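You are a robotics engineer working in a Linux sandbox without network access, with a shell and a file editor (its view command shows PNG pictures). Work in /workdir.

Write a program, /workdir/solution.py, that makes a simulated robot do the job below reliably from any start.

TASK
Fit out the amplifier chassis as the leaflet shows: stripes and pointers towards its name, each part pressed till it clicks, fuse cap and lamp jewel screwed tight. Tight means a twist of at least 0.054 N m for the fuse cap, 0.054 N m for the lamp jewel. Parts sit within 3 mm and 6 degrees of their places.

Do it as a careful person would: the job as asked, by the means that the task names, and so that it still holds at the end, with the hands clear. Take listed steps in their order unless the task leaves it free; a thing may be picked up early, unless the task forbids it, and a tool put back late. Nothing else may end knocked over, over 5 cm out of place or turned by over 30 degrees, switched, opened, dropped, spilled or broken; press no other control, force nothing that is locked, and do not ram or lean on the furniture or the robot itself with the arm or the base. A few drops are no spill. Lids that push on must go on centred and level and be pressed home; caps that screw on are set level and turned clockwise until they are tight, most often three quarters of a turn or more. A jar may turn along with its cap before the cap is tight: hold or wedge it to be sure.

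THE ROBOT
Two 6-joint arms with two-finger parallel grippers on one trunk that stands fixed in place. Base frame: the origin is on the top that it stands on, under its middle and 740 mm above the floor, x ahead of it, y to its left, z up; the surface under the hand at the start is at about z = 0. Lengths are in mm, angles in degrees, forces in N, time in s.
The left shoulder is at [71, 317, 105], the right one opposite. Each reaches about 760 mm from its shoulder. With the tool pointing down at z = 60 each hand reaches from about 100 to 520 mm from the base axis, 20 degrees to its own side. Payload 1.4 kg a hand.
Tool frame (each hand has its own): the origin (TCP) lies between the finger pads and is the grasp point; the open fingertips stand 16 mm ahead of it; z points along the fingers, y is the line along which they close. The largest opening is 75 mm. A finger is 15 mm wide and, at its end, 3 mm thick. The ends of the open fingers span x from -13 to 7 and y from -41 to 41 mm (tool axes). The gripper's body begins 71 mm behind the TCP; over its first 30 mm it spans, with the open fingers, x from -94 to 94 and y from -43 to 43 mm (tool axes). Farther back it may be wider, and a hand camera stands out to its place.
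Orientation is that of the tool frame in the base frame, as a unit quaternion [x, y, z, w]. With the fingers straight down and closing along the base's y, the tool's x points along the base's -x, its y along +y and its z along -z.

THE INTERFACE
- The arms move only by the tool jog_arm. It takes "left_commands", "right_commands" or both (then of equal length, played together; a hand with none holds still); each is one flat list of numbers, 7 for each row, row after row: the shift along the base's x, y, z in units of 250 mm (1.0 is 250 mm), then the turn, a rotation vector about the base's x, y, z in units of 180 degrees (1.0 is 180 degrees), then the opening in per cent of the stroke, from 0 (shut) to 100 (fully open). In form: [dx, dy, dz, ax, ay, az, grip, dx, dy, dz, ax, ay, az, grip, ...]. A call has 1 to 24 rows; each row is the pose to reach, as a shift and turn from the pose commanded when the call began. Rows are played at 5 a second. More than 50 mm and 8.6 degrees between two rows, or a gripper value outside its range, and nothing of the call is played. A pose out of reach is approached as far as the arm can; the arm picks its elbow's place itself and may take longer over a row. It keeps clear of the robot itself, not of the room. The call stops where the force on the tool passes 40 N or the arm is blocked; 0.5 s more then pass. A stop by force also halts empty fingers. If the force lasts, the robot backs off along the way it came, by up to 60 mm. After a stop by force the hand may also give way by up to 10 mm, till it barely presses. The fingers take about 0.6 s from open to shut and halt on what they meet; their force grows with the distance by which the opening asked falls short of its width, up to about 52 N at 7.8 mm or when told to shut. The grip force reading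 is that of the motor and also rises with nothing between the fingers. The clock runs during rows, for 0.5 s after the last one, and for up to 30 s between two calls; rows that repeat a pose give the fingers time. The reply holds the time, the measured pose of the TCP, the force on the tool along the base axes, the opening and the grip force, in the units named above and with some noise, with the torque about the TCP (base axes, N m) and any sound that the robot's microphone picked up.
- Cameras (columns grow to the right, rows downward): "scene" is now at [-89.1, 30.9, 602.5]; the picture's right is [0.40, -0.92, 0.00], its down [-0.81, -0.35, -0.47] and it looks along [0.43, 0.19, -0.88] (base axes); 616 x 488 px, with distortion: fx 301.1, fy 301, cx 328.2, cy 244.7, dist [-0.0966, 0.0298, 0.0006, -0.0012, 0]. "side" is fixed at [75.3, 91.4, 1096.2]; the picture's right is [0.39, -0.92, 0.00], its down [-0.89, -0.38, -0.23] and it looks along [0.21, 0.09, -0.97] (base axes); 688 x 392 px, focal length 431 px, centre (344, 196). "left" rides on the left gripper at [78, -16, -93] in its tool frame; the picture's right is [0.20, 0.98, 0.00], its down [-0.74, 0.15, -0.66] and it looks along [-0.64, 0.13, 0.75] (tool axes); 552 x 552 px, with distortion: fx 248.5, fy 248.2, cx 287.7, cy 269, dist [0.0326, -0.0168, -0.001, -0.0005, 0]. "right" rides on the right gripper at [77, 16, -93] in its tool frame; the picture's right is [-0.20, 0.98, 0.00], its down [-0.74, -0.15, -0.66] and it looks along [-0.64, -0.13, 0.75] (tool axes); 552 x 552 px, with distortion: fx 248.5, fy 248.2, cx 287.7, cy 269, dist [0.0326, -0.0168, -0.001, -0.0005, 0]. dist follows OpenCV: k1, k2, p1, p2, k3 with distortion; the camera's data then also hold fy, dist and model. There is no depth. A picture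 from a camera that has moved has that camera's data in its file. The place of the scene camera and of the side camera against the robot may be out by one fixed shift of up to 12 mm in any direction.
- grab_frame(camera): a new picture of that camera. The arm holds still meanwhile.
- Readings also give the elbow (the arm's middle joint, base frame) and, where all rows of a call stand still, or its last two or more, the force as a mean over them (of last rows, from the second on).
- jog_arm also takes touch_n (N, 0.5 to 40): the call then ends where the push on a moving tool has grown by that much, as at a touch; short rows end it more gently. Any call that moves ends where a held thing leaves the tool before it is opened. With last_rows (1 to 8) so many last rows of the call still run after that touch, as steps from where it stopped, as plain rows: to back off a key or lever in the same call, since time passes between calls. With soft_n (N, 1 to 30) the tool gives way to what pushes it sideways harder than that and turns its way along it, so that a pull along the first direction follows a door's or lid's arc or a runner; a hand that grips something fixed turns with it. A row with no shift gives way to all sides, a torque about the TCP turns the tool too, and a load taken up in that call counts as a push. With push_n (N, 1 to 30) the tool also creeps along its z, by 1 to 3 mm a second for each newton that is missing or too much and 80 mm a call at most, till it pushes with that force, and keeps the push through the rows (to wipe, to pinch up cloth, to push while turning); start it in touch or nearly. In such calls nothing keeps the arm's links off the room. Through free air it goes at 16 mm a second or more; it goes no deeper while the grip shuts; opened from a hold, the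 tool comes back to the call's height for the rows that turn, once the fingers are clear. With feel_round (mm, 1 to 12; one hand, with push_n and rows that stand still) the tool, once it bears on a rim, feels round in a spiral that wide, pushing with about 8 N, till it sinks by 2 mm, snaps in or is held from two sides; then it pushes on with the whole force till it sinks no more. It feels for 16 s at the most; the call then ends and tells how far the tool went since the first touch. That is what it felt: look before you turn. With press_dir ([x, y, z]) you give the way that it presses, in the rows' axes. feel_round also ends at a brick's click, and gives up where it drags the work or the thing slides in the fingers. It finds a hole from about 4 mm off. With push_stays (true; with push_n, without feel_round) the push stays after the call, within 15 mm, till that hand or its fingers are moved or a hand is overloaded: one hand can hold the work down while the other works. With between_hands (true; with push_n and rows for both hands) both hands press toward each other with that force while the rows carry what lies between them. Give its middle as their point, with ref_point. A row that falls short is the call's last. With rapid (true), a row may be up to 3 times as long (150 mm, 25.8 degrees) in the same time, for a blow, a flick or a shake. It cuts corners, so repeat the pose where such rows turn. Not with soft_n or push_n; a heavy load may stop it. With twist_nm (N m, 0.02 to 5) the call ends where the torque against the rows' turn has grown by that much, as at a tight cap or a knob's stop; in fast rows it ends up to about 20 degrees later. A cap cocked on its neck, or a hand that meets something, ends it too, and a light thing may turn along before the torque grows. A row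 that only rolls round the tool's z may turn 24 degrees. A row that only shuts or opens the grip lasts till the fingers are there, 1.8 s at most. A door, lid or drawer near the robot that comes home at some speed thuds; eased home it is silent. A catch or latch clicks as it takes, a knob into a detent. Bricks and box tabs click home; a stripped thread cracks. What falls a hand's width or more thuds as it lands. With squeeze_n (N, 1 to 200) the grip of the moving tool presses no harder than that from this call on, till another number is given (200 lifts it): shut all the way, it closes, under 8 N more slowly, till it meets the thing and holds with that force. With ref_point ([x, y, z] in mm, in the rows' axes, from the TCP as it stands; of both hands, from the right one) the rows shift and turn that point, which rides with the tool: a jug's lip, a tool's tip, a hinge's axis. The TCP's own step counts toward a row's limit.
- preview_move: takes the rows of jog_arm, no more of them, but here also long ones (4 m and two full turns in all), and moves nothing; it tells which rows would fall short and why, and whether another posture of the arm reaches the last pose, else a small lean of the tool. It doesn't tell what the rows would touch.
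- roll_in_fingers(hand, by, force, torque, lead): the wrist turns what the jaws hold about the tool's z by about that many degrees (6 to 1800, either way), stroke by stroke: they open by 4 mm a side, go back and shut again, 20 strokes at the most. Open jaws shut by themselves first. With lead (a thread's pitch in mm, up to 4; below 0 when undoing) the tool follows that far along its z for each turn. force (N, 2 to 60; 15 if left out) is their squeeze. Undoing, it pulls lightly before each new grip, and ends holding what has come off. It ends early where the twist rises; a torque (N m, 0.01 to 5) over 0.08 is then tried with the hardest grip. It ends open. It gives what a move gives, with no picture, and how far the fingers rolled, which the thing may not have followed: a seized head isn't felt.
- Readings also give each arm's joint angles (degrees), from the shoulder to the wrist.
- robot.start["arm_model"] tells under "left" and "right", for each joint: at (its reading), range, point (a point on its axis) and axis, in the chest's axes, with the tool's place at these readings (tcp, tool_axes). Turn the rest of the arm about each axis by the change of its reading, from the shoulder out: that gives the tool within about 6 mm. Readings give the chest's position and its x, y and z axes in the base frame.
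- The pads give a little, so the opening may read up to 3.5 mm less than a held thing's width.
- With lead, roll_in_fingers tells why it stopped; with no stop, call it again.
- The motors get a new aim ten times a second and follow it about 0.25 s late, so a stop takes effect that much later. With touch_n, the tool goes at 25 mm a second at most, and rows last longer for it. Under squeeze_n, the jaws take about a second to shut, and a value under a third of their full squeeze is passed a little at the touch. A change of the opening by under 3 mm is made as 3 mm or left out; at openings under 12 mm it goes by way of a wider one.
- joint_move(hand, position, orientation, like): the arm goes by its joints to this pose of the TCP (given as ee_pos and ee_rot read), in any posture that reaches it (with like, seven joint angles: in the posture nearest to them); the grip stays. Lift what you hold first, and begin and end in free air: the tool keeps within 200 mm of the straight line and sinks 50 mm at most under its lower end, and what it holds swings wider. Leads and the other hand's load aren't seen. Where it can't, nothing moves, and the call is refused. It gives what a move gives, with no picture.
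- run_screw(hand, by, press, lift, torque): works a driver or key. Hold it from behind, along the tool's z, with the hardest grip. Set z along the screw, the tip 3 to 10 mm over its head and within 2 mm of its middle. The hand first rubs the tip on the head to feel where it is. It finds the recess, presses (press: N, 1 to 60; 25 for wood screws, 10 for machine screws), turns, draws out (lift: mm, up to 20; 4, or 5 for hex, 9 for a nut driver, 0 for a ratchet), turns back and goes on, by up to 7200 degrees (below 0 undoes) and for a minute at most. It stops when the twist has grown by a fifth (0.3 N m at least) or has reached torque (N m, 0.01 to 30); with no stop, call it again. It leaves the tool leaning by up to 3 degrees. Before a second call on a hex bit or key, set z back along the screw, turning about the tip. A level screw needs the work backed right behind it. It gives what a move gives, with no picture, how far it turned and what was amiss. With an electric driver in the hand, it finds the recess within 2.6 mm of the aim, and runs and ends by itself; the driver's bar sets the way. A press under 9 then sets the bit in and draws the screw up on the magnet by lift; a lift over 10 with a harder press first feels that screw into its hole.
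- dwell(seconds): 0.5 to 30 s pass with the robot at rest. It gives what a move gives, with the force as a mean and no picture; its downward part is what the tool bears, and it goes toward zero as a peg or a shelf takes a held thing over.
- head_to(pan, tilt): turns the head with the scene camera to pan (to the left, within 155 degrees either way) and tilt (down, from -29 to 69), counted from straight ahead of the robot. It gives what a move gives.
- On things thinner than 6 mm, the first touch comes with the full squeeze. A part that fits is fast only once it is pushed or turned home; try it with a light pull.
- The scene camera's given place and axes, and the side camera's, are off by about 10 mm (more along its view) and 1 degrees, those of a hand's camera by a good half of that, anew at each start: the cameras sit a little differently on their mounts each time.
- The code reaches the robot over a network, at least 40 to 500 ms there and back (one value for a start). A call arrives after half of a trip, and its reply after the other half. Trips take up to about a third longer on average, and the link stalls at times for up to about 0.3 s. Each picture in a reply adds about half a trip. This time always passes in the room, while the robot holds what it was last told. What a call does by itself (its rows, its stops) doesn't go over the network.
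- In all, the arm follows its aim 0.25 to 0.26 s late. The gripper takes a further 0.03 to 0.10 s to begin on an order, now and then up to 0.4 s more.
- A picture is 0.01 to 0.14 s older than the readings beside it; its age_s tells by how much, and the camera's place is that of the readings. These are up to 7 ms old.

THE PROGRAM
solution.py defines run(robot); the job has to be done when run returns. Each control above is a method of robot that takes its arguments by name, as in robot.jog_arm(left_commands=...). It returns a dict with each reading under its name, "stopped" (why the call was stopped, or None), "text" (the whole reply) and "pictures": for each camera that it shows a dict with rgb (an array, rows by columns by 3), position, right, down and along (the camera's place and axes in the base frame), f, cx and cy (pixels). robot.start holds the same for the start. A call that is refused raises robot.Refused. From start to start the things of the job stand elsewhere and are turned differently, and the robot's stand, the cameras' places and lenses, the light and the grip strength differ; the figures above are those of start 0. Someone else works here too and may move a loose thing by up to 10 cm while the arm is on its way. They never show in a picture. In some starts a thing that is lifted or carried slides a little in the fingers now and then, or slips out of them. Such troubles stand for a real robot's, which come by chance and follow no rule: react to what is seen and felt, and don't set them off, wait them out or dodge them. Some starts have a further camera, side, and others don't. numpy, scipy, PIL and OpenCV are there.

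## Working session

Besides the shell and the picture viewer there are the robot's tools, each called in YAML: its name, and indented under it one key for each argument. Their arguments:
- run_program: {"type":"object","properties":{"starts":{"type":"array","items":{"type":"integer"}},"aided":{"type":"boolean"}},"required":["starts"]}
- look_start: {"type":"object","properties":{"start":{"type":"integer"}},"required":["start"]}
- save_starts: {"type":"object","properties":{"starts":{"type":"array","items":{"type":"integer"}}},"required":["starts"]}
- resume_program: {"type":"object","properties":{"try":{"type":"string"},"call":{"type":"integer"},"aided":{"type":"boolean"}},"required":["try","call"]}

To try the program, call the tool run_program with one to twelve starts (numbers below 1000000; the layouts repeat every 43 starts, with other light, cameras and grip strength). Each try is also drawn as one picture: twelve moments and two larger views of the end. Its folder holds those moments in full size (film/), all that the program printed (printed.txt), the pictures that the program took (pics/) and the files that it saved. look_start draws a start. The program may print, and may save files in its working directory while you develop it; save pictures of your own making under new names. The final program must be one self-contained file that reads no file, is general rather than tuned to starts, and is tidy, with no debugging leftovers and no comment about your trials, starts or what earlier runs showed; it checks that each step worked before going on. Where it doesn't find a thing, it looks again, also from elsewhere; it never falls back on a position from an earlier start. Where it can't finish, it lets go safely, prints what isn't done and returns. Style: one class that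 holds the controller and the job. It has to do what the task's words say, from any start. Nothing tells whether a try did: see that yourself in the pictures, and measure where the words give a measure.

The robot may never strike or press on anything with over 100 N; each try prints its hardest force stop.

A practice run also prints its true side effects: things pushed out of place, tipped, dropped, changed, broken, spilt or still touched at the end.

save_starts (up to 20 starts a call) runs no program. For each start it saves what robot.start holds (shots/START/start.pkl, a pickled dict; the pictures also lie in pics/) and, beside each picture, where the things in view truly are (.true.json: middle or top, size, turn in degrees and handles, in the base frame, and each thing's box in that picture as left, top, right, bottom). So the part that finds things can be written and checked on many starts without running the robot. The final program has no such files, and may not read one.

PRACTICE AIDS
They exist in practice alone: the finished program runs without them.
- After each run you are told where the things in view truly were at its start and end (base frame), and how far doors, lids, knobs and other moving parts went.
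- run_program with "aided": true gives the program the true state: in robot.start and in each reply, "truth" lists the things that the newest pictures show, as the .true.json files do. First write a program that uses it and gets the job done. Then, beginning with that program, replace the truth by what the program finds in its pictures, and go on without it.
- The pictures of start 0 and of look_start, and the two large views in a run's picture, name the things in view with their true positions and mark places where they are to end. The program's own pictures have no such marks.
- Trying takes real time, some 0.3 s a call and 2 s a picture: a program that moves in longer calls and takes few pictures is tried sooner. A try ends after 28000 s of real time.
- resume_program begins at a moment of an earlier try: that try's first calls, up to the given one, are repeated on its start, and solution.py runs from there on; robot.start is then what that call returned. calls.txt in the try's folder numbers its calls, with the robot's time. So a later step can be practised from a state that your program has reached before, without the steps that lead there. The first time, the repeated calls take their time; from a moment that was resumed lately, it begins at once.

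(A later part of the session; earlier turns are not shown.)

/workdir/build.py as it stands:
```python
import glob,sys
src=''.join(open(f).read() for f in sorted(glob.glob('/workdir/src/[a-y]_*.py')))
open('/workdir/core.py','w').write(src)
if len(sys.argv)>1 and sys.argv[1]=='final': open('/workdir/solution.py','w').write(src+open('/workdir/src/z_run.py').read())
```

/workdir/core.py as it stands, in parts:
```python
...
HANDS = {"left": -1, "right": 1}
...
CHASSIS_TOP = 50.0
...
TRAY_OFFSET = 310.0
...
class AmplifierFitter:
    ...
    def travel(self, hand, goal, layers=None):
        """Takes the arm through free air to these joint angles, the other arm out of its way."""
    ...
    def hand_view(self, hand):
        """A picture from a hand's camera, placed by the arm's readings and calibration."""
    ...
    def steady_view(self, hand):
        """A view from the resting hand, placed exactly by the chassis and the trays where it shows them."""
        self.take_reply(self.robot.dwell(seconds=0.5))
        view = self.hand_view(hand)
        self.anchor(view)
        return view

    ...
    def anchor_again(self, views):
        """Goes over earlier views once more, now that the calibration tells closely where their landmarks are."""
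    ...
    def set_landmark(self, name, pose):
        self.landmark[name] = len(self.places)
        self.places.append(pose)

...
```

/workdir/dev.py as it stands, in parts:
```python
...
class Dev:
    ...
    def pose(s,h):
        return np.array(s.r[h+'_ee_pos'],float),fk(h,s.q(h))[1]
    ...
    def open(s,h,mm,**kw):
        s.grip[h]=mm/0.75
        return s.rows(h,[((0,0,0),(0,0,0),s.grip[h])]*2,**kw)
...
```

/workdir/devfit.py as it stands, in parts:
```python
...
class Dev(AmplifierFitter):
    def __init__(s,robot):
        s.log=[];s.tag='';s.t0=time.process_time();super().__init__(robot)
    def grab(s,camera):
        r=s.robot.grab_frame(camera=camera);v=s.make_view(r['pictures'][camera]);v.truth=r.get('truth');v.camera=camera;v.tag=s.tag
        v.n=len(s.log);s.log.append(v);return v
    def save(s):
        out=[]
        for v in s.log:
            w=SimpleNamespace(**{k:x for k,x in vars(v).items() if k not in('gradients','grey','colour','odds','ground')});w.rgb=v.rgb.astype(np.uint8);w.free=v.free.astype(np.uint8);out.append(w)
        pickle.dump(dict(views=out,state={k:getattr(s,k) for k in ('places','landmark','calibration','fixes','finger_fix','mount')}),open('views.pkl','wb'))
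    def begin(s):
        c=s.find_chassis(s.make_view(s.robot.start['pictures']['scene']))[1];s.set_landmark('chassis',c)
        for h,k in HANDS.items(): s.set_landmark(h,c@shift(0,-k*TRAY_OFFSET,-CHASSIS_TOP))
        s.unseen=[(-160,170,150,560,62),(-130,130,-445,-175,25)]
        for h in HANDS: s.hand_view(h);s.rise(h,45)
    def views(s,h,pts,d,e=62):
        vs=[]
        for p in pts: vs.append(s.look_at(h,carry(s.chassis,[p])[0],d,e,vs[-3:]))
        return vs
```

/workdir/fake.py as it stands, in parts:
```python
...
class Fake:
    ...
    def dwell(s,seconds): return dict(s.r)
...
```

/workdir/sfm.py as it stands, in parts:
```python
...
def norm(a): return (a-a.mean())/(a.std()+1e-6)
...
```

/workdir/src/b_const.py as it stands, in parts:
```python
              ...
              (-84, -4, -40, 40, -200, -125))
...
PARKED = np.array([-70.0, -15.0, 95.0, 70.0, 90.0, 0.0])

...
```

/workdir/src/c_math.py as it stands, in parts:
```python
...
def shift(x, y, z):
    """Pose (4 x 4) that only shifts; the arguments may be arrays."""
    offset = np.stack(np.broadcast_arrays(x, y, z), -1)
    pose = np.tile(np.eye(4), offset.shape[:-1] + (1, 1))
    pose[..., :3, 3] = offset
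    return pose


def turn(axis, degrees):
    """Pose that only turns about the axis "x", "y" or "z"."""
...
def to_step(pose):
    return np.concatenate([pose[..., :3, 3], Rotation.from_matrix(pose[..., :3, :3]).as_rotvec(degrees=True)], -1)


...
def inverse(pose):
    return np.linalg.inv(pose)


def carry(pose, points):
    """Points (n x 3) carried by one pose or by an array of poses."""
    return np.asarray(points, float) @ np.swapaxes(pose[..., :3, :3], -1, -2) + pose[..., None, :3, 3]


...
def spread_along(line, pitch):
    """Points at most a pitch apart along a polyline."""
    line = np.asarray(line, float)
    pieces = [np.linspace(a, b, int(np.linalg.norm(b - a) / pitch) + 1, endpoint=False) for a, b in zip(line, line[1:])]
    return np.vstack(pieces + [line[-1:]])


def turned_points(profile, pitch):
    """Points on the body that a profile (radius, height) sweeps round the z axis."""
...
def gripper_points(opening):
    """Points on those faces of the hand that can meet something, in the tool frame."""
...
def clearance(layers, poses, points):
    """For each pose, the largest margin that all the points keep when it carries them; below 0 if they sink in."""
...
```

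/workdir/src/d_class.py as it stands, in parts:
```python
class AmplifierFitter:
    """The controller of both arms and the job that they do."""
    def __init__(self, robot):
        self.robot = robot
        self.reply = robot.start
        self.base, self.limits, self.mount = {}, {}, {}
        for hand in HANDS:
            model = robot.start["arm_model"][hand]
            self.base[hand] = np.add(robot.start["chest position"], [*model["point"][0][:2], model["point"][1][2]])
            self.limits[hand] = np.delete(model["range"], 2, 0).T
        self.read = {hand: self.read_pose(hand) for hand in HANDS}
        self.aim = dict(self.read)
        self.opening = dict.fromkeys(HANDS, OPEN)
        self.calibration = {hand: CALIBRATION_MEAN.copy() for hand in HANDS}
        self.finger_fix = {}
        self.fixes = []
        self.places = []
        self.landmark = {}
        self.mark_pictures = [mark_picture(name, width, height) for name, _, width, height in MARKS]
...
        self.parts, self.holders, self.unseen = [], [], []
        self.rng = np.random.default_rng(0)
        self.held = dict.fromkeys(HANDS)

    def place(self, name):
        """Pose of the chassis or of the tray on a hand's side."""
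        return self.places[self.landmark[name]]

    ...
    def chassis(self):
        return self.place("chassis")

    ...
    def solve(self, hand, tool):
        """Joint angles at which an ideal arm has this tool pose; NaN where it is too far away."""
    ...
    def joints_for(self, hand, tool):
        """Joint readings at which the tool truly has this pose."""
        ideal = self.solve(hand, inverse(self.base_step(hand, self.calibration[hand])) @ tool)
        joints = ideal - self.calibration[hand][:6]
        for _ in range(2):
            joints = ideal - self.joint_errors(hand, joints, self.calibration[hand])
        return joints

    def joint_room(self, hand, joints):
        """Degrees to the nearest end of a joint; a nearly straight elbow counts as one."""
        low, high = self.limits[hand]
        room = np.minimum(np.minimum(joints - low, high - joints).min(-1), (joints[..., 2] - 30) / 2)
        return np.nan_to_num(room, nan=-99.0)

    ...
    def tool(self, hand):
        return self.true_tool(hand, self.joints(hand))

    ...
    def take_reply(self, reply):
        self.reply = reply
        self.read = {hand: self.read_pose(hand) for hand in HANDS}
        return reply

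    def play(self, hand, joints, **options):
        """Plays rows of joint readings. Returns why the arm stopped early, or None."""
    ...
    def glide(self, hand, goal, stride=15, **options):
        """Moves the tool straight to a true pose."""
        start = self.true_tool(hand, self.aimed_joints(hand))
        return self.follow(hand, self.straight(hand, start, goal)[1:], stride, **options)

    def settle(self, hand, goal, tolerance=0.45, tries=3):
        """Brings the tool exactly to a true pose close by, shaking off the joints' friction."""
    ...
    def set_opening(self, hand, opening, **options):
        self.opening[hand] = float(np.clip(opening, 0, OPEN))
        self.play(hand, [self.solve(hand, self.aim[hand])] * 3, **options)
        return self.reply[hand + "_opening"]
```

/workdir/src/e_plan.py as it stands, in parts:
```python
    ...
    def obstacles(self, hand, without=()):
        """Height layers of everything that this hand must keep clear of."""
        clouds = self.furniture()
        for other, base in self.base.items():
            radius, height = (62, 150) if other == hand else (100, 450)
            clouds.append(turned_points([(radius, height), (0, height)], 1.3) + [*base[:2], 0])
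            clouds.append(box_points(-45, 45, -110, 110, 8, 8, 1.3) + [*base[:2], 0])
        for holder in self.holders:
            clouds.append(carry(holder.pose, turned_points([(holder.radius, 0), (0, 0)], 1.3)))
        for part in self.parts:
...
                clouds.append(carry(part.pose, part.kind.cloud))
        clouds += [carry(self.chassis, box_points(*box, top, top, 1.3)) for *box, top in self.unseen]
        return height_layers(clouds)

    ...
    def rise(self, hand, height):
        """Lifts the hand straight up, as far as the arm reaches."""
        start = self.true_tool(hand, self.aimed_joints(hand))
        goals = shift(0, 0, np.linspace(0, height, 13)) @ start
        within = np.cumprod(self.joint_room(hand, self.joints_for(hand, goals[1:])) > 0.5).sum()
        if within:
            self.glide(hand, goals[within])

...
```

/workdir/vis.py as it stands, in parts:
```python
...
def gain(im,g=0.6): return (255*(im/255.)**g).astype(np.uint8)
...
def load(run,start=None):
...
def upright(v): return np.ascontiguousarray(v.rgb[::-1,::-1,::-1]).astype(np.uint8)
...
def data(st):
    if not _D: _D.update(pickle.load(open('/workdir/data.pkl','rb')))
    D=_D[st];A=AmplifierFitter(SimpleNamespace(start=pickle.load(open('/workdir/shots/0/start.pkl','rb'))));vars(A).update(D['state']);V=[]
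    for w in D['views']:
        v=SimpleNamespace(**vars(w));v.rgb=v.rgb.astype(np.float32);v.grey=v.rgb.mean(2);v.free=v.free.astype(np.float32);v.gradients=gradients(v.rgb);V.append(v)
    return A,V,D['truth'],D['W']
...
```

```bash
cd /workdir; cat > src/b_kinds.py <<'E'

# ---------------------------------------------------------------- the parts (origin: foot; the stripe faces -x)

OCTAL_FOOT = ((0, 0), (3.9, 0), (3.9, 12))
# profile: radius and height; grips: heights to take it at; depth: how far ahead of the TCP it is held;
# bare: the fingertips stay above this height; stem: how deep it sits in its socket; push: what seats it (N);
# slots: where it waits (tray, x, y, height); seats: where it goes on the chassis.
KINDS = {
    "filter capacitor": dict(
        profile=(*OCTAL_FOOT, (16, 12), (16, 21), (16.5, 21), (16.5, 72), (15, 74), (0, 74)),
        grips=(35, 47, 59), depth=0, bare=13, stem=12, squeeze=40, push=25, keyed=True,
        slots=[("left", 0, y, 7) for y in (-80, 80)], seats=[(72, -31, 2), (72, 31, 2)]),
    "power valve": dict(
        profile=(*OCTAL_FOOT, (16, 12), (16, 32), (14.5, 32), (14.5, 78), (11, 85), (0, 88)),
        grips=(52, 64), depth=0, bare=33, stem=12, squeeze=30, push=25, keyed=True,
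        slots=[("left", 77, y, 7) for y in (-80, 0)], seats=[(0, -28, 2), (0, 40, 2)]),
    "rectifier valve": dict(
        profile=(*OCTAL_FOOT, (16.5, 12), (16.5, 35), (15, 35), (19.5, 66), (17.5, 75), (12.5, 82), (12.5, 91), (0, 98)),
        grips=(64,), depth=0, bare=13, stem=12, squeeze=30, push=25, keyed=True,
        slots=[("left", 77, 80, 7)], seats=[(0, 108, 2)]),
    "preamp valve": dict(
        profile=((0, 0), (6, 0), (6, 7), (10.5, 7), (10.5, 48), (7, 53), (2, 55), (0, 58)),
        grips=(28, 38), depth=0, bare=8, stem=7, squeeze=30, push=20, keyed=True,
        slots=[("left", -77, y, 9) for y in (-80, 0, 80)], seats=[(-70, y, 4) for y in (18, 70, 122)]),
    "valve shield": dict(
        profile=((0, 0), (13.2, 0), (13.2, 62), (12, 64), (0, 64)),
        grips=(35, 48), depth=0, bare=2, stem=60, squeeze=30, push=20, keyed=False,
        slots=[("right", 77, y, 5) for y in (80, 0, -80)], seats=[(-70, y, 2) for y in (122, 70, 18)]),
    "glass fuse": dict(
        profile=((0, 0), (3.1, 0), (3.1, 32), (0, 32)),
        grips=(28,), depth=11, bare=19, stem=16, squeeze=15, push=10, keyed=False,
        slots=[("right", -77, 80, 5)], seats=[(-4, -83, 4)]),
    "lamp jewel": dict(
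        profile=((0, 0), (10.8, 0), (10.8, 17), (8, 20), (0, 20)),
        grips=(11,), depth=9, bare=2, stem=9, squeeze=15, push=3, keyed=False,
        slots=[("right", -77, -80, 5)], seats=[(-16, -128, 5)]),
    "fuse cap": dict(
        profile=((0, 0), (11, 0), (11, 22), (8, 25), (0, 25)),
        grips=(14,), depth=8, bare=2, stem=20, squeeze=15, push=3, keyed=False,
        slots=[("right", -77, 0, 5)], seats=[(-4, -83, 12)]),
    "control knob": dict(
        profile=((0, 0), (13.5, 0), (13.5, 3), (10.3, 4), (9.5, 20), (0, 20)),
        grips=(13,), depth=10, bare=4.5, stem=13, squeeze=40, push=25, keyed=True,
        slots=[("right", 0, y, 5) for y in (80, 0, -80)], seats=[(-70, y, 2) for y in (-32, -78, -124)]),
}
E
cat >> src/c_math.py <<'E'


def make_kind(name, facts):
    """A kind of part, with the points that stand for its body and all the ways to hold it."""
    kind = SimpleNamespace(name=name, **facts)
    radii, heights = np.array(kind.profile).T
    kind.radius, kind.height = radii.max(), heights.max()
    kind.cloud, kind.hull = turned_points(kind.profile, 1.3), turned_points(kind.profile, 11)
    azimuth, tilt, grip = (a.ravel() for a in np.meshgrid(np.arange(0, 360, 10), np.arange(-70, 81, 10), kind.grips))
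    tools = shift(0, 0, grip) @ turn("z", azimuth) @ turn("y", 180 - tilt) @ shift(0, 0, -kind.depth)
    tips = carry(tools, [(-5, 0, 16), (5.5, 0, 16), (-17, 0, 1)])[..., 2].min(1)
    palm = carry(tools, spread_along([(-94, 0, -68), (96, 0, -68)], 5))
    beside = np.linalg.norm(palm[..., :2], axis=-1) > kind.radius + 6
    usable = (tips >= kind.bare) & (beside | (palm[..., 2] > kind.height + 6)).all(1)
    cosine, sine = np.cos(np.radians(tilt)), np.abs(np.sin(np.radians(tilt))) + 1e-3
    retreat = np.minimum((kind.height - tips + 14) / cosine, (kind.radius + 30 - kind.depth * sine) / sine)
    width = 2 * np.interp(grip, heights, radii)
    kind.grasps = SimpleNamespace(tool=tools[usable], tilt=tilt[usable], grip=grip[usable], retreat=retreat[usable],
                                  width=width[usable])
    return kind
E
cat > src/g_grasp.py <<'E'

    # ------------------------------------------------------------ choosing a grasp

    def grasp_costs(self, hand, part, poses, layers, rise, chosen=None):
        """What each grasp of a part costs when it stands at each of these poses; infinite if it can't be made.

        The hand comes and goes along its fingers, and the part goes straight up or down by the rise."""
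        grasps = part.kind.grasps
        chosen = np.arange(len(grasps.tool)) if chosen is None else chosen
        tools = poses @ grasps.tool[chosen]
        back = shift(0, 0, -grasps.retreat[chosen])
        stations = np.stack([tools, tools @ shift(0, 0, -grasps.retreat[chosen] / 2), tools @ back,
                             shift(0, 0, rise) @ tools], -3)
        joints = self.joints_for(hand, stations)
        room = self.joint_room(hand, joints).min(-1)
        usable = room > 1.5
        margin = np.full(room.shape, -99.0)
        margin[usable] = clearance(layers, stations[usable], gripper_points(2 * part.kind.radius + FINGER_GAP)).min(-1)
        cost = 6 / (1 + margin.clip(0) / 2) + 4 / (1 + room.clip(0) / 4) + (grasps.tilt[chosen] / 45) ** 2
        return np.where(margin >= 0, cost, np.inf)

    def best_grasp(self, part, goal, hands=HANDS):
        """The hand and the grasp that take a part best from where it is to a goal, or None."""
        best = (np.inf, None, None)
        for hand in hands:
            layers = self.obstacles(hand, [part])
            costs = (self.grasp_costs(hand, part, part.pose, layers, part.kind.stem + 10)
                     + self.grasp_costs(hand, part, goal, layers, part.kind.stem + 10))
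            if costs.min() < best[0]:
                best = (costs.min(), hand, costs.argmin())
        return best
E
python3 - <<'E'
import re
s=open('/workdir/src/b_const.py').read()
s=s.replace("PARKED =","FINGER_GAP = 12.0\nPARKED =")
open('/workdir/src/b_const.py','w').write(s)
s=open('/workdir/src/e_plan.py').read()
s=s.replace("if part.pose is not None and part not in (*without, *self.held.values()):","if part.pose is not None and all(part is not other for other in (*without, *self.held.values())):")
open('/workdir/src/e_plan.py','w').write(s)
s=open('/workdir/src/d_class.py').read()
s=s.replace("        self.parts, self.holders","        self.kinds = {name: make_kind(name, facts) for name, facts in KINDS.items()}\n        self.parts, self.holders")
open('/workdir/src/d_class.py','w').write(s)
E
python3 build.py; cat > t9.py <<'E'
from vis import *
import time
A,V,T,W=data(34)
for k in A.kinds.values(): print(k.name,len(k.grasps.tool),sorted(set(k.grasps.tilt)),len(k.hull))
for t in T: print(t['name'],t['centre'],t['tilt'])
E
python3 t9.py
```

```text
filter capacitor 1728 [np.int64(-70), np.int64(-60), np.int64(-50), np.int64(-40), np.int64(-30), np.int64(-20), np.int64(-10), np.int64(0), np.int64(10), np.int64(20), np.int64(30), np.int64(40), np.int64(50), np.int64(60), np.int64(70), np.int64(80)] 111
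power valve 1152 [np.int64(-70), np.int64(-60), np.int64(-50), np.int64(-40), np.int64(-30), np.int64(-20), np.int64(-10), np.int64(0), np.int64(10), np.int64(20), np.int64(30), np.int64(40), np.int64(50), np.int64(60), np.int64(70), np.int64(80)] 112
rectifier valve 576 [np.int64(-70), np.int64(-60), np.int64(-50), np.int64(-40), np.int64(-30), np.int64(-20), np.int64(-10), np.int64(0), np.int64(10), np.int64(20), np.int64(30), np.int64(40), np.int64(50), np.int64(60), np.int64(70), np.int64(80)] 129
preamp valve 1152 [np.int64(-70), np.int64(-60), np.int64(-50), np.int64(-40), np.int64(-30), np.int64(-20), np.int64(-10), np.int64(0), np.int64(10), np.int64(20), np.int64(30), np.int64(40), np.int64(50), np.int64(60), np.int64(70), np.int64(80)] 46
valve shield 1152 [np.int64(-70), np.int64(-60), np.int64(-50), np.int64(-40), np.int64(-30), np.int64(-20), np.int64(-10), np.int64(0), np.int64(10), np.int64(20), np.int64(30), np.int64(40), np.int64(50), np.int64(60), np.int64(70), np.int64(80)] 73
glass fuse 504 [np.int64(-50), np.int64(-40), np.int64(-30), np.int64(-20), np.int64(-10), np.int64(0), np.int64(10), np.int64(20), np.int64(30), np.int64(40), np.int64(50), np.int64(60), np.int64(70), np.int64(80)] 10
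lamp jewel 504 [np.int64(-50), np.int64(-40), np.int64(-30), np.int64(-20), np.int64(-10), np.int64(0), np.int64(10), np.int64(20), np.int64(30), np.int64(40), np.int64(50), np.int64(60), np.int64(70), np.int64(80)] 28
fuse cap 540 [np.int64(-60), np.int64(-50), np.int64(-40), np.int64(-30), np.int64(-20), np.int64(-10), np.int64(0), np.int64(10), np.int64(20), np.int64(30), np.int64(40), np.int64(50), np.int64(60), np.int64(70), np.int64(80)] 39
control knob 504 [np.int64(-50), np.int64(-40), np.int64(-30), np.int64(-20), np.int64(-10), np.int64(0), np.int64(10), np.int64(20), np.int64(30), np.int64(40), np.int64(50), np.int64(60), np.int64(70), np.int64(80)] 40
filter capacitor [374.0, 676.0, 21.0] 90
filter capacitor [340.0, 480.0, 44.0] 0
rectifier valve [449.0, 669.0, 25.0] 95
power valve [417.0, 560.0, 51.0] 0
power valve [417.0, 480.0, 51.0] 0
preamp valve [263.0, 640.0, 38.0] 0
preamp valve [263.0, 560.0, 38.0] 0
preamp valve [263.0, 480.0, 38.0] 0
valve shield [417.0, 20.0, 37.0] 0
valve shield [417.0, -60.0, 37.0] 0
valve shield [417.0, -140.0, 37.0] 0
control knob [340.0, 20.0, 15.0] 0
control knob [340.0, -60.0, 15.0] 0
control knob [340.0, -140.0, 15.0] 0
fuse cap [263.0, -60.0, 18.0] 0
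lamp jewel [263.0, -140.0, 15.0] 0
glass fuse [263.0, 20.0, 21.0] 0
```

```bash
cd /workdir; cat > t10.py <<'E'
from vis import *
import time,json,glob
def nominal(x0,yc):
    A=AmplifierFitter(SimpleNamespace(start=pickle.load(open('/workdir/shots/0/start.pkl','rb'))))
    A.set_landmark('chassis',shift(x0,yc,50))
    for h,k in HANDS.items(): A.set_landmark(h,A.chassis@shift(0,-k*TRAY_OFFSET,-CHASSIS_TOP))
    for k in A.kinds.values():
        for (tr,x,y,z),seat in zip(k.slots,k.seats):
            A.parts.append(SimpleNamespace(kind=k,pose=A.place(tr)@shift(x,y,z),seat=shift(*seat)))
            if tr=='left' or k.name=='glass fuse': A.holders.append(SimpleNamespace(pose=A.place(tr)@shift(x,y,z+k.stem-2*(k.name=='glass fuse')),radius={'preamp valve':12,'glass fuse':9}.get(k.name,17)))
    return A
if __name__=='__main__':
  L={}
  for n in range(43):
    th=[t for f in glob.glob(f'shots/{n}/**/*.true.json',recursive=True) for t in (lambda j:j if isinstance(j,list) else j.get('things',j))(json.load(open(f)))]
    k=[t for t in th if t['name']=='control knob']
    L.setdefault((k[0]['centre'][0],max(t['centre'][1] for t in k)+230),[]).append(n)
  for (x0,yc),ns in sorted(L.items()):
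    A=nominal(x0,yc);out=[];t=time.time()
    for p in A.parts:
        c,h,g=A.best_grasp(p,A.chassis@p.seat)
        out.append(f"{h[0]}{p.kind.grasps.tilt[g]:+d}/{c:.0f}" if h else 'XXXX')
        p.pose=A.chassis@p.seat
    print(x0,yc,ns,' '.join(out),round(time.time()-t))
E
python3 t10.py
```

```text
290.0 100.0 [7, 24] l+20/3 l+20/3 l+20/3 l+30/3 l+20/3 l+10/4 l+10/4 l+0/4 r+40/6 r+40/5 r+20/5 r+20/5 r+0/5 r+0/5 r+20/5 r+0/4 r+0/4 3
290.0 150.0 [9, 29, 35] l+20/3 l+20/3 l+20/3 l+30/3 l+20/3 l+10/4 l+10/4 l+10/4 XXXX r+40/7 XXXX l+20/5 r+0/5 r+20/5 l-10/5 r-10/5 r+0/4 4
290.0 200.0 [16, 21, 37] l+20/3 l+20/3 l+20/3 l+20/3 l+20/3 l+10/4 l+10/4 l+10/4 l+20/7 l+30/6 XXXX l+0/5 r+0/6 l+10/5 l-10/4 l-10/5 r+0/5 4
290.0 250.0 [3] l+20/3 l+20/3 l+20/3 l+20/3 l+20/3 l+0/4 l+10/4 l+20/4 l+20/4 l+20/5 l+30/6 l+0/5 l+0/6 l+0/4 l-10/5 l-10/5 r+20/5 4
340.0 0.0 [6, 15, 20, 31, 32] l+30/4 l+20/3 l+20/3 l+30/3 l+20/3 l+20/3 l+20/3 l+20/3 r+30/4 r+20/4 r+30/4 r+0/5 r+0/5 r+0/5 r+20/5 r+0/4 r+0/4 4
340.0 100.0 [13, 42] l+20/3 l+20/3 l+20/3 l+30/3 l+20/3 l+20/3 l+20/3 l+20/3 r+40/9 r+40/5 r+40/6 r+20/5 r+0/5 r+0/5 r+20/5 r+0/5 r+0/4 4
340.0 150.0 [14, 26, 28, 41] l+20/3 l+20/3 l+20/3 l+30/3 l+20/3 l+20/3 l+20/3 l+20/3 l+30/6 l+40/7 XXXX l+20/5 r+0/5 r+20/6 l-10/5 r-10/5 r+0/5 4
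340.0 200.0 [0, 4, 5, 8, 12, 17, 18, 19, 23, 25, 27, 33, 39] l+20/3 l+20/3 l+20/3 l+20/3 l+20/3 l+20/3 l+20/3 l+20/3 l+20/5 l+40/6 XXXX l+0/5 r+10/6 l+10/5 l-10/5 r+20/5 r+20/5 3
340.0 250.0 [1, 2, 11, 30, 34, 36, 38] l+20/3 l+20/3 l+20/3 l+20/3 l+30/4 l+20/3 l+20/3 l+20/4 l+30/4 l+30/5 l+40/10 l+0/5 l+0/6 l+0/5 l-10/4 l-10/5 r+20/5 3
340.0 300.0 [10] l+20/3 l+30/4 l+20/3 l+30/3 l+30/4 l+20/3 l+20/3 l+20/4 l+20/4 l+30/4 l+30/6 l+0/5 l+0/5 l+0/5 l-10/4 l+0/5 l+20/5 4
341.0 252.0 [22] l+20/3 l+20/3 l+20/3 l+20/3 l+30/4 l+20/3 l+20/3 l+20/3 l+30/4 l+30/5 l+40/7 l+0/5 l+0/6 l+0/5 l-10/4 l-10/5 r+20/5 4
343.0 198.0 [40] l+20/3 l+20/3 l+20/3 l+20/3 l+20/3 l+20/3 l+20/3 l+20/3 l+30/4 l+40/6 XXXX l+20/5 r+10/6 l+10/5 l-10/5 r+20/5 r+20/5 4
```

```bash
cd /workdir; cat >> devfit.py <<'E'
    def survey(s):
        s.begin()
        vs=s.views('right',[(-30,-70,0),(-30,-70,0)],190)
        vs+=s.views('right',[(0,-290,-30),(30,-310,-30),(-20,-330,-30)],210)
        vs+=s.views('left',[(-30,50,0),(-30,50,0)],190)
        vs+=s.views('left',[(0,290,-20),(30,330,-20),(40,430,-30),(0,440,-30)],220)
        s.anchor_again(vs)
        th=list({(t['name'],tuple(t['centre'])):t for v in s.log for t in v.truth}.values())
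        k=[t for t in th if t['name']=='control knob'];s.x0=k[0]['centre'][0];s.yc=max(t['centre'][1] for t in k)+230
        s.unseen=[]
        for k in s.kinds.values():
            for (tr,x,y,z),seat in zip(k.slots,k.seats):
                P=s.place(tr)@shift(x,y,z)
                t=min((t for t in th if t['name']==k.name),key=lambda t:np.linalg.norm(carry(s.W(),[t['centre']])[0]-P[:3,3]))
                s.parts.append(SimpleNamespace(kind=k,pose=P@turn('z',t['yaw']+90),seat=shift(*seat)))
                if tr=='left' or k.name=='glass fuse': s.holders.append(SimpleNamespace(pose=s.place(tr)@shift(x,y,z+k.stem-2*(k.name=='glass fuse')),radius={'preamp valve':12,'glass fuse':9}.get(k.name,17)))
    def W(s): return s.chassis@shift(-s.x0,-s.yc,-50)
    KEEP=('places','landmark','calibration','fixes','finger_fix','mount','parts','holders','held','aim','opening','x0','yc')
    def dump(s,name): pickle.dump({k:getattr(s,k) for k in s.KEEP},open('/workdir/st/'+name+'.pkl','wb'))
    def restore(s,name):
        vars(s).update(pickle.load(open('/workdir/st/'+name+'.pkl','rb')))
        for p in s.parts: p.kind=s.kinds[p.kind.name]
    def tell(s,h,what,ref=None):
        r=s.reply;T=s.tool(h)
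        import re
        txt=[l for l in r['text'].split('\n') if not re.match(r'(left|right)_|chest|head|time_s|truth',l)]
        print(f"{what}: t={r['time_s']:.1f} F={np.array(r[h+'_contact_force'])} M={np.array(r[h+'_moment'])} open={r[h+'_opening']} gf={r[h+'_gripper_force']}",
              '' if ref is None else f"off={np.r_[(T-ref)[:3,3],to_step(T@inverse(ref))[3:]]}",r['stopped'],' | '.join(txt)[:400])
    def true_of(s,p,cam):
        v=s.grab(cam) if cam in('scene','side') else s.hand_view(cam)
        ts=[t for t in v.truth if t['name']==p.kind.name]
        if not ts: return print('   not in view')
        c=carry(p.pose,[(0,0,p.kind.height/2)])[0]
        t=min(ts,key=lambda t:np.linalg.norm(carry(s.W(),[t['centre']])[0]-c))
        print('   truth',np.array(t['centre'])-[s.x0,s.yc,50],t['yaw'],t['tilt'],np.array(t['foot_top_z'])-50,{k:x for k,x in t.items() if k not in('name','centre','yaw','tilt','foot_top_z','size')})
E
mkdir -p st; cat > solution.py <<'E'
import sys; sys.path.insert(0,'/workdir')
from devfit import *
def run(robot):
    A=Dev(robot)
    try:
        A.survey();A.dump('s0');print('survey done',A.reply['time_s'])
        p=A.parts[0];k=p.kind
        c,h,g=A.best_grasp(p,A.chassis@p.seat);G=k.grasps.tool[g];print(h,k.grasps.tilt[g],k.grasps.grip[g],k.grasps.retreat[g])
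        T=p.pose@G
        A.travel(h,A.joints_for(h,T@shift(0,0,-k.grasps.retreat[g])))
        A.set_opening(h,2*k.radius+FINGER_GAP);A.tell(h,'pre')
        A.steady_view(h);T=p.pose@G
        A.glide(h,T);A.tell(h,'at',T);A.settle(h,T);A.tell(h,'settled',T);A.hand_view(h)
        A.set_opening(h,0,squeeze_n=k.squeeze);A.tell(h,'shut',T);A.true_of(p,h)
        p.in_hand=inverse(A.tool(h))@p.pose;A.held[h]=p
        A.glide(h,shift(0,0,25)@T,6);A.tell(h,'lifted',T);A.true_of(p,h)
        T=A.chassis@p.seat@inverse(p.in_hand)
        A.travel(h,A.joints_for(h,shift(0,0,22)@T));A.tell(h,'over',T);A.steady_view(h)
        p.pose=A.chassis@p.seat;T=p.pose@inverse(p.in_hand)
        A.settle(h,shift(0,0,15)@T);A.tell(h,'settled',T);A.true_of(p,h);A.dump('s0_over')
        for z in (12,9,6,3,0,-3,-6):
            st=A.glide(h,shift(0,0,z)@T,3);A.tell(h,f'z{z}',T)
            if st: break
        A.true_of(p,h)
        A.set_opening(h,2*k.radius+FINGER_GAP);A.held[h]=None;A.tell(h,'open',T)
        A.glide(h,T@shift(0,0,-k.grasps.retreat[g]));A.true_of(p,h)
    except Exception: traceback.print_exc(file=sys.stdout)
    A.save()
E
```

```text
(no output)
```

run_program:
  starts: [0]
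  aided: true

```text
start 0: the program ran to its end; ended at 152 s after 76 calls; force stops 0; side effects: none; picture: runs/010_start0/film.png
truly, at the start (base frame, mm): filter capacitor middle [340.0, 590.0, 44.0], turned -87.0 degrees; filter capacitor middle [340.0, 430.0, 44.0], turned -80.0 degrees; rectifier valve middle [417.0, 590.0, 56.0], turned -83.0 degrees; power valve middle [417.0, 510.0, 51.0], turned -97.0 degrees; power valve middle [417.0, 430.0, 51.0], turned -95.0 degrees; preamp valve middle [263.0, 590.0, 38.0], turned -81.0 degrees; preamp valve middle [263.0, 510.0, 38.0], turned -102.0 degrees; preamp valve middle [263.0, 430.0, 38.0], turned -82.0 degrees; valve shield middle [417.0, -30.0, 37.0], turned -83.0 degrees; valve shield middle [417.0, -110.0, 37.0], turned -91.0 degrees; valve shield middle [417.0, -190.0, 37.0], turned -95.0 degrees; control knob middle [340.0, -30.0, 15.0], turned -95.0 degrees; control knob middle [340.0, -110.0, 15.0], turned -96.0 degrees; control knob middle [340.0, -190.0, 15.0], turned -91.0 degrees; fuse cap middle [263.0, -110.0, 18.0], turned -90.0 degrees; lamp jewel middle [263.0, -190.0, 15.0], turned -90.0 degrees
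truly, at the end (base frame, mm): filter capacitor middle [340.0, 590.0, 44.0], turned -87.0 degrees; filter capacitor middle [417.0, 168.0, 90.0], turned -91.0 degrees; rectifier valve middle [417.0, 590.0, 56.0], turned -83.0 degrees; power valve middle [417.0, 510.0, 51.0], turned -97.0 degrees; power valve middle [417.0, 430.0, 51.0], turned -95.0 degrees; preamp valve middle [263.0, 590.0, 38.0], turned -81.0 degrees; preamp valve middle [263.0, 510.0, 38.0], turned -102.0 degrees; preamp valve middle [263.0, 430.0, 38.0], turned -82.0 degrees; valve shield middle [417.0, -30.0, 37.0], turned -83.0 degrees; valve shield middle [417.0, -110.0, 37.0], turned -91.0 degrees; valve shield middle [417.0, -190.0, 37.0], turned -95.0 degrees; control knob middle [340.0, -30.0, 15.0], turned -95.0 degrees; control knob middle [340.0, -110.0, 15.0], turned -96.0 degrees; control knob middle [340.0, -190.0, 15.0], turned -91.0 degrees; fuse cap middle [263.0, -110.0, 18.0], turned -90.0 degrees; lamp jewel middle [263.0, -190.0, 15.0], turned -90.0 degrees
-0.34 -0.55 -0.26  0.19  0.02] None left joints allow a turn about the tool's z of: [90.0, -150.0]
   truth [  0. 229.  -6.] -80.0 0 [-43.  31.] {}
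lifted: t=118.7 F=[-0.6 -0.7 -2.5] M=[-0.01  0.   -0.03] open=31.7 gf=35.8 off=[-0.62 -0.03 20.66 -0.05  0.54 -0.07] None left joints allow a turn about the tool's z of: [90.0, -150.0]
   truth [  0. 230.  15.] -80.0 1 [-23.  52.] {}
over: t=123.4 F=[ 1.5 -0.8  0.1] M=[-0.05 -0.02 -0.04] open=31.7 gf=35.5 off=[ 1.7   1.84 27.63  0.17 -1.22 -0.01] None left joints allow a turn about the tool's z of: [130.0, -110.0]
settled: t=135.0 F=[ 0.7  0.6 -0.8] M=[-0.01 -0.04 -0.01] open=31.7 gf=35.1 off=[ 0.29 -0.57 14.89 -0.03 -0.09 -0.08] None left joints allow a turn about the tool's z of: [130.0, -110.0]
   truth [ 71. -34.  54.] -91.0 0 [17. 91.] {}
z12: t=136.6 F=[ 1.7 -0.4  0.7] M=[-0.03  0.03 -0.05] open=31.7 gf=35.2 off=[ 0.09 -0.37 14.41  0.01  0.   -0.08] None left joints allow a turn about the tool's z of: [130.0, -110.0]
z9: t=138.2 F=[ 1.7 -0.4  0.5] M=[0.   0.07 0.  ] open=31.7 gf=35.6 off=[-0.9  -0.64 10.16  0.05  0.19 -0.09] None left joints allow a turn about the tool's z of: [130.0, -110.0]
z6: t=139.8 F=[ 1.3 -0.6  0.2] M=[ 0.03  0.03 -0.03] open=31.7 gf=36.0 off=[-0.71 -0.55  9.96  0.05  0.19  0.01] None left joints allow a turn about the tool's z of: [130.0, -110.0]
z3: t=141.6 F=[-0.1 -0.4  5.5] M=[ 0.08  0.15 -0.03] open=31.7 gf=35.0 off=[-0.96  0.62  9.41 -0.34 -0.61 -0.01] None left joints allow a turn about the tool's z of: [130.0, -110.0]
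z0: t=143.6 F=[-1.4  0.4  9.2] M=[0.07 0.19 0.  ] open=31.7 gf=35.4 off=[-1.06  0.54  8.62 -0.24 -0.64  0.02] None left joints allow a turn about the tool's z of: [130.0, -110.0]
z-3: t=145.6 F=[-1.9  0.5 13.1] M=[ 0.09  0.33 -0.03] open=31.7 gf=35.3 off=[-1.17  0.45  7.83 -0.39 -0.91  0.01] None left joints allow a turn about the tool's z of: [130.0, -110.0]
z-6: t=147.8 F=[-2.   0.5 12.8] M=[0.11 0.28 0.  ] open=31.7 gf=35.7 off=[ 6.87 -0.2  -2.75 -0.11 -1.62 -0.03] None left joints allow a turn about the tool's z of: [130.0, -110.0]
   truth [ 77. -32.  40.] -91.0 8 [ 0. 79.] {}
open: t=149.4 F=[ 0.6 -1.1 -0.8] M=[-0.01  0.   -0.01] open=44.6 gf=0.0 off=[ 7.17  0.29 -0.69 -0.01 -1.87  0.04] None left hand out of reach, approached as far as the arm can: row 1 (row 1: the arm can't take that pose from this posture; short by 0.0 mm and 3.0 degrees) | left joints allow a turn about the tool's z of: [130.0, -110.0]
   truth [ 77. -32.  40.] -91.0 8 [ 0. 79.] {}
```

```bash
cd /workdir; head -12 runs/010_start0/printed.txt | cut -c1-260; tail -32 runs/010_start0/calls.txt | cut -c1-150; python3 - <<'E'
from vis import *
A,V=load(10)
ims=[upright(v) for v in V[-6:]]
cv2.imwrite('v/a.png',gain(np.vstack([np.hstack(ims[:3]),np.hstack(ims[3:])]),0.75))
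E
```

```text
survey done 91.4
left 20 59 48.86299169026556
pre: t=100.7 F=[0.8 1.  1.4] M=[0.   0.03 0.02] open=44.9 gf=0.0  None left joints allow a turn about the tool's z of: [90.0, -150.0]
at: t=104.1 F=[-0.7  0.6  0. ] M=[-0.07 -0.01 -0.04] open=44.9 gf=0.0 off=[-0.22  0.72  2.75  0.51 -0.33 -0.24] None left joints allow a turn about the tool's z of: [90.0, -150.0]
settled: t=114.3 F=[-1.  -0.3 -0.4] M=[ 0.01  0.02 -0.03] open=44.9 gf=0.1 off=[-1.18 -0.43 -0.52 -0.3   0.28  0.02] None left joints allow a turn about the tool's z of: [90.0, -150.0]
shut: t=116.3 F=[-0.8 -0.3  0.3] M=[-0.02 -0.01 -0.01] open=31.7 gf=35.9 off=[-1.08 -0.34 -0.55 -0.26  0.19  0.02] None left joints allow a turn about the tool's z of: [90.0, -150.0]
   truth [  0. 229.  -6.] -80.0 0 [-43.  31.] {}
lifted: t=118.7 F=[-0.6 -0.7 -2.5] M=[-0.01  0.   -0.03] open=31.7 gf=35.8 off=[-0.62 -0.03 20.66 -0.05  0.54 -0.07] None left joints allow a turn about the tool's z of: [90.0, -150.0]
   truth [  0. 230.  15.] -80.0 1 [-23.  52.] {}
over: t=123.4 F=[ 1.5 -0.8  0.1] M=[-0.05 -0.02 -0.04] open=31.7 gf=35.5 off=[ 1.7   1.84 27.63  0.17 -1.22 -0.01] None left joints allow a turn about the tool's z of: [130.0, -110.0]
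settled: t=135.0 F=[ 0.7  0.6 -0.8] M=[-0.01 -0.04 -0.01] open=31.7 gf=35.1 off=[ 0.29 -0.57 14.89 -0.03 -0.09 -0.08] None left joints allow a turn about the tool's z of: [130.0, -110.0]
   truth [ 71. -34.  54.] -91.0 0 [17. 91.] {}
45 98.2 s jog_arm
46 99.2 s jog_arm
47 100.7 s jog_arm
48 101.8 s dwell
49 101.9 s grab_frame
50 104.1 s jog_arm
51 107.5 s jog_arm
52 111.0 s jog_arm
53 114.3 s jog_arm
54 114.5 s grab_frame
55 116.3 s jog_arm
56 116.5 s grab_frame
57 118.7 s jog_arm
58 118.8 s grab_frame
59 123.4 s jog_arm
60 124.5 s dwell
61 124.6 s grab_frame
62 128.2 s jog_arm
63 131.6 s jog_arm
64 135.0 s jog_arm
65 135.1 s grab_frame
66 136.6 s jog_arm
67 138.2 s jog_arm
68 139.8 s jog_arm
69 141.6 s jog_arm
70 143.6 s jog_arm
71 145.6 s jog_arm
72 147.8 s jog_arm
73 147.9 s grab_frame
74 149.4 s jog_arm
75 151.5 s jog_arm
76 151.6 s grab_frame
```

View /workdir/v/a.png

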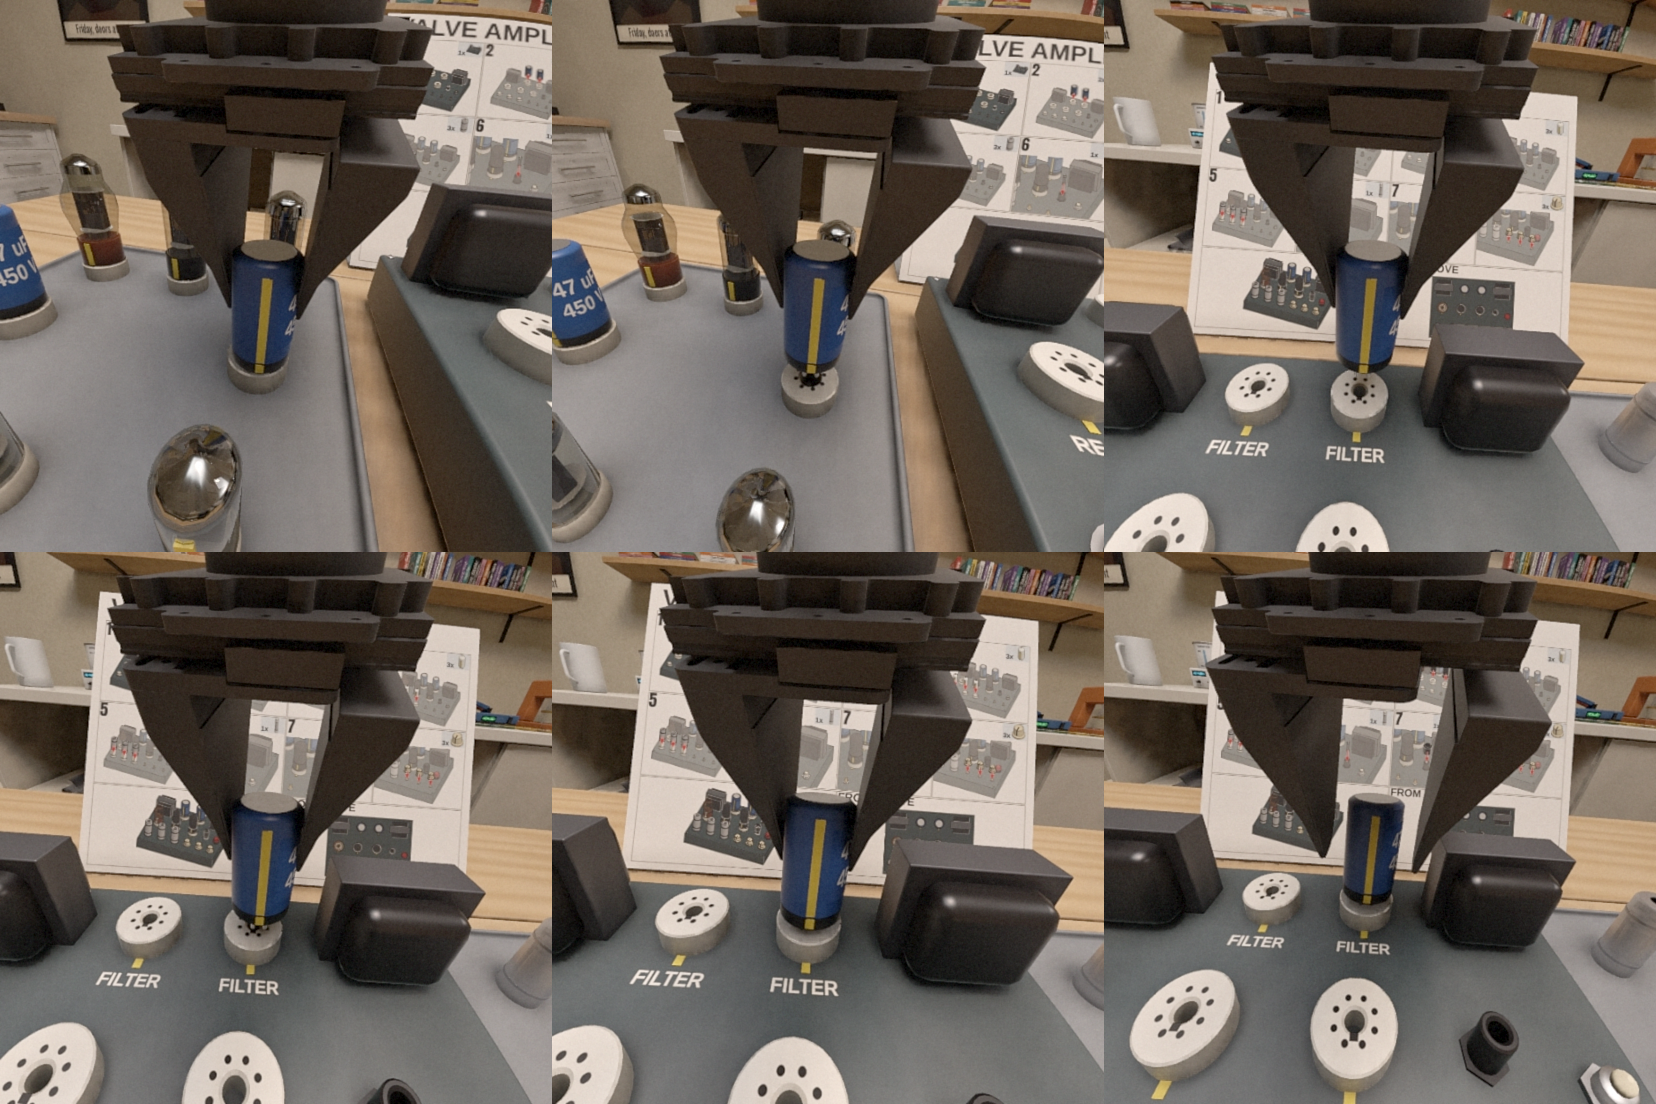

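```bash
cd /workdir; python3 - <<'E'
s=open('devfit.py').read()
s=s.replace("""        txt=[l for l in r['text'].split('\\n') if not re.match(r'(left|right)_|chest|head|time_s|truth',l)]""","""        txt=[l for l in r['text'].split('\\n') if not re.match(r'(left|right)_|chest|head|time_s|truth|\\w+ joints allow',l)]""")
s=s.replace("s.log=[];","s.log=[];s.plays=[];")
s=s.replace("    def save(s):","""    def play(s,h,joints,**o):
        st=super().play(h,joints,**o);r=s.reply
        s.plays.append(dict(hand=h,aim=np.array(joints[-1]),q=s.joints(h),F=r[h+'_contact_force'],M=r[h+'_moment'],o=o,st=st,t=r['time_s'],n=len(joints),text=r['text']));return st
    def save(s):""")
s=s.replace("dict(views=out,","dict(views=out,plays=s.plays,")
open('devfit.py','w').write(s)
E
cat > solution.py <<'E'
import sys; sys.path.insert(0,'/workdir')
from devfit import *
def run(robot):
    class R: pass
    st=dict(pickle.load(open('/workdir/shots/0/start.pkl','rb')));st.update({k:v for k,v in robot.start.items() if k!='pictures'})
    robot.start=st
    A=Dev(robot);A.restore('s0_over');h='left';p=A.held[h]=A.parts[0]
    try:
        T=p.pose@inverse(p.in_hand)
        q=A.solve(h,A.aim[h])
        A.play(h,[q]*8,push_n=20,feel_round=3,press_dir=[0,0,-1]);A.tell(h,'feel',T);print(A.reply['text'])
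        A.true_of(p,h)
        A.take_reply(robot.dwell(seconds=1));A.tell(h,'dwell',T)
        q=A.solve(h,A.aim[h])
        A.play(h,[q]*16,push_n=28,press_dir=[0,0,-1]);A.tell(h,'push',T);A.true_of(p,h)
    except Exception: traceback.print_exc(file=sys.stdout)
    A.save()
E
```

```text
(no output)
```

resume_program:
  try: "010_start0"
  call: 65
  aided: true

```text
start 0: the program ran to its end; ended at 159 s after 5 calls; force stops 0; side effects: va can2 is still touched; picture: runs/011_start0/film.png
truly, at the start (base frame, mm): filter capacitor middle [340.0, 590.0, 44.0], turned -87.0 degrees; filter capacitor middle [340.0, 430.0, 44.0], turned -80.0 degrees; rectifier valve middle [417.0, 590.0, 56.0], turned -83.0 degrees; power valve middle [417.0, 510.0, 51.0], turned -97.0 degrees; power valve middle [417.0, 430.0, 51.0], turned -95.0 degrees; preamp valve middle [263.0, 590.0, 38.0], turned -81.0 degrees; preamp valve middle [263.0, 510.0, 38.0], turned -102.0 degrees; preamp valve middle [263.0, 430.0, 38.0], turned -82.0 degrees; valve shield middle [417.0, -30.0, 37.0], turned -83.0 degrees; valve shield middle [417.0, -110.0, 37.0], turned -91.0 degrees; valve shield middle [417.0, -190.0, 37.0], turned -95.0 degrees; control knob middle [340.0, -30.0, 15.0], turned -95.0 degrees; control knob middle [340.0, -110.0, 15.0], turned -96.0 degrees; control knob middle [340.0, -190.0, 15.0], turned -91.0 degrees; fuse cap middle [263.0, -110.0, 18.0], turned -90.0 degrees; lamp jewel middle [263.0, -190.0, 15.0], turned -90.0 degrees
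truly, at the end (base frame, mm): filter capacitor middle [340.0, 590.0, 44.0], turned -87.0 degrees; filter capacitor middle [413.0, 169.0, 87.0], turned -91.0 degrees; rectifier valve middle [417.0, 590.0, 56.0], turned -83.0 degrees; power valve middle [417.0, 510.0, 51.0], turned -97.0 degrees; power valve middle [417.0, 430.0, 51.0], turned -95.0 degrees; preamp valve middle [263.0, 590.0, 38.0], turned -81.0 degrees; preamp valve middle [263.0, 510.0, 38.0], turned -102.0 degrees; preamp valve middle [263.0, 430.0, 38.0], turned -82.0 degrees; valve shield middle [417.0, -30.0, 37.0], turned -83.0 degrees; valve shield middle [417.0, -110.0, 37.0], turned -91.0 degrees; valve shield middle [417.0, -190.0, 37.0], turned -95.0 degrees; control knob middle [340.0, -30.0, 15.0], turned -95.0 degrees; control knob middle [340.0, -110.0, 15.0], turned -96.0 degrees; control knob middle [340.0, -190.0, 15.0], turned -91.0 degrees; fuse cap middle [263.0, -110.0, 18.0], turned -90.0 degrees; lamp jewel middle [263.0, -190.0, 15.0], turned -90.0 degrees
feel: t=153.4 F=[-2.3  0.6  9.9] M=[0.07 0.13 0.03] open=31.7 gf=35.9 off=[ 0.31  1.54 -0.49  0.04 -0.91 -0.6 ] None the left tool went since the first touch: [-0.2, 0.3, -3.8]
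time_s: 153.4
left_ee_pos: [410.9, 163.0, 112.7]
left_ee_rot: [0.082, 0.976, -0.039, 0.199]
left_contact_force: [-2.3, 0.6, 9.9]
left_mean force: [-1.65, 0.86, 9.1]
left_moment: [0.07, 0.13, 0.03]
left_opening: 31.7
left_gripper_force: 35.9
left_joint angles: [20.9, 10.8, 0.0, 96.1, 49.8, 92.0, 10.9]
left_elbow: [124.9, 275.0, 364.1]
right_ee_pos: [150.9, -548.7, 231.3]
right_ee_rot: [0.555, 0.791, -0.149, 0.211]
right_contact_force: [1.0, 0.3, -0.3]
right_mean force: [0.12, -0.14, -0.06]
right_moment: [0.01, -0.03, -0.04]
right_opening: 74.9
right_gripper_force: 0.0
right_joint angles: [-69.8, -14.8, 0.0, 94.9, 70.1, 90.2, 0.2]
right_elbow: [44.1, -255.0, 360.0]
left joints allow a turn about the tool's z of: [130.0, -110.0]
the left tool went since the first touch: [-0.2, 0.3, -3.8]
chest position: [-0.0, -0.0, 105.2]
chest axes: [[1.0, 0.0, 0.0001], [0.0, 1.0, 0.0], [-0.0001, 0.0, 1.0]]
head pan, tilt: [23.5, 61.8]
   truth [ 72. -31.  40.] -91.0 1 [ 3. 78.] {}
dwell: t=155.2 F=[-2.1  1.2  8.5] M=[0.08 0.16 0.04] open=31.7 gf=34.8 off=[ 0.31  1.54 -0.49  0.04 -0.91 -0.6 ] None 
push: t=159.0 F=[-7.   2.  26.9] M=[0.26 0.25 0.01] open=31.7 gf=35.4 off=[  1.24   1.8  -11.19  -0.46  -3.29  -0.01] None heard: snap
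   truth [ 73. -31.  37.] -91.0 0 [-1. 74.] {}
```

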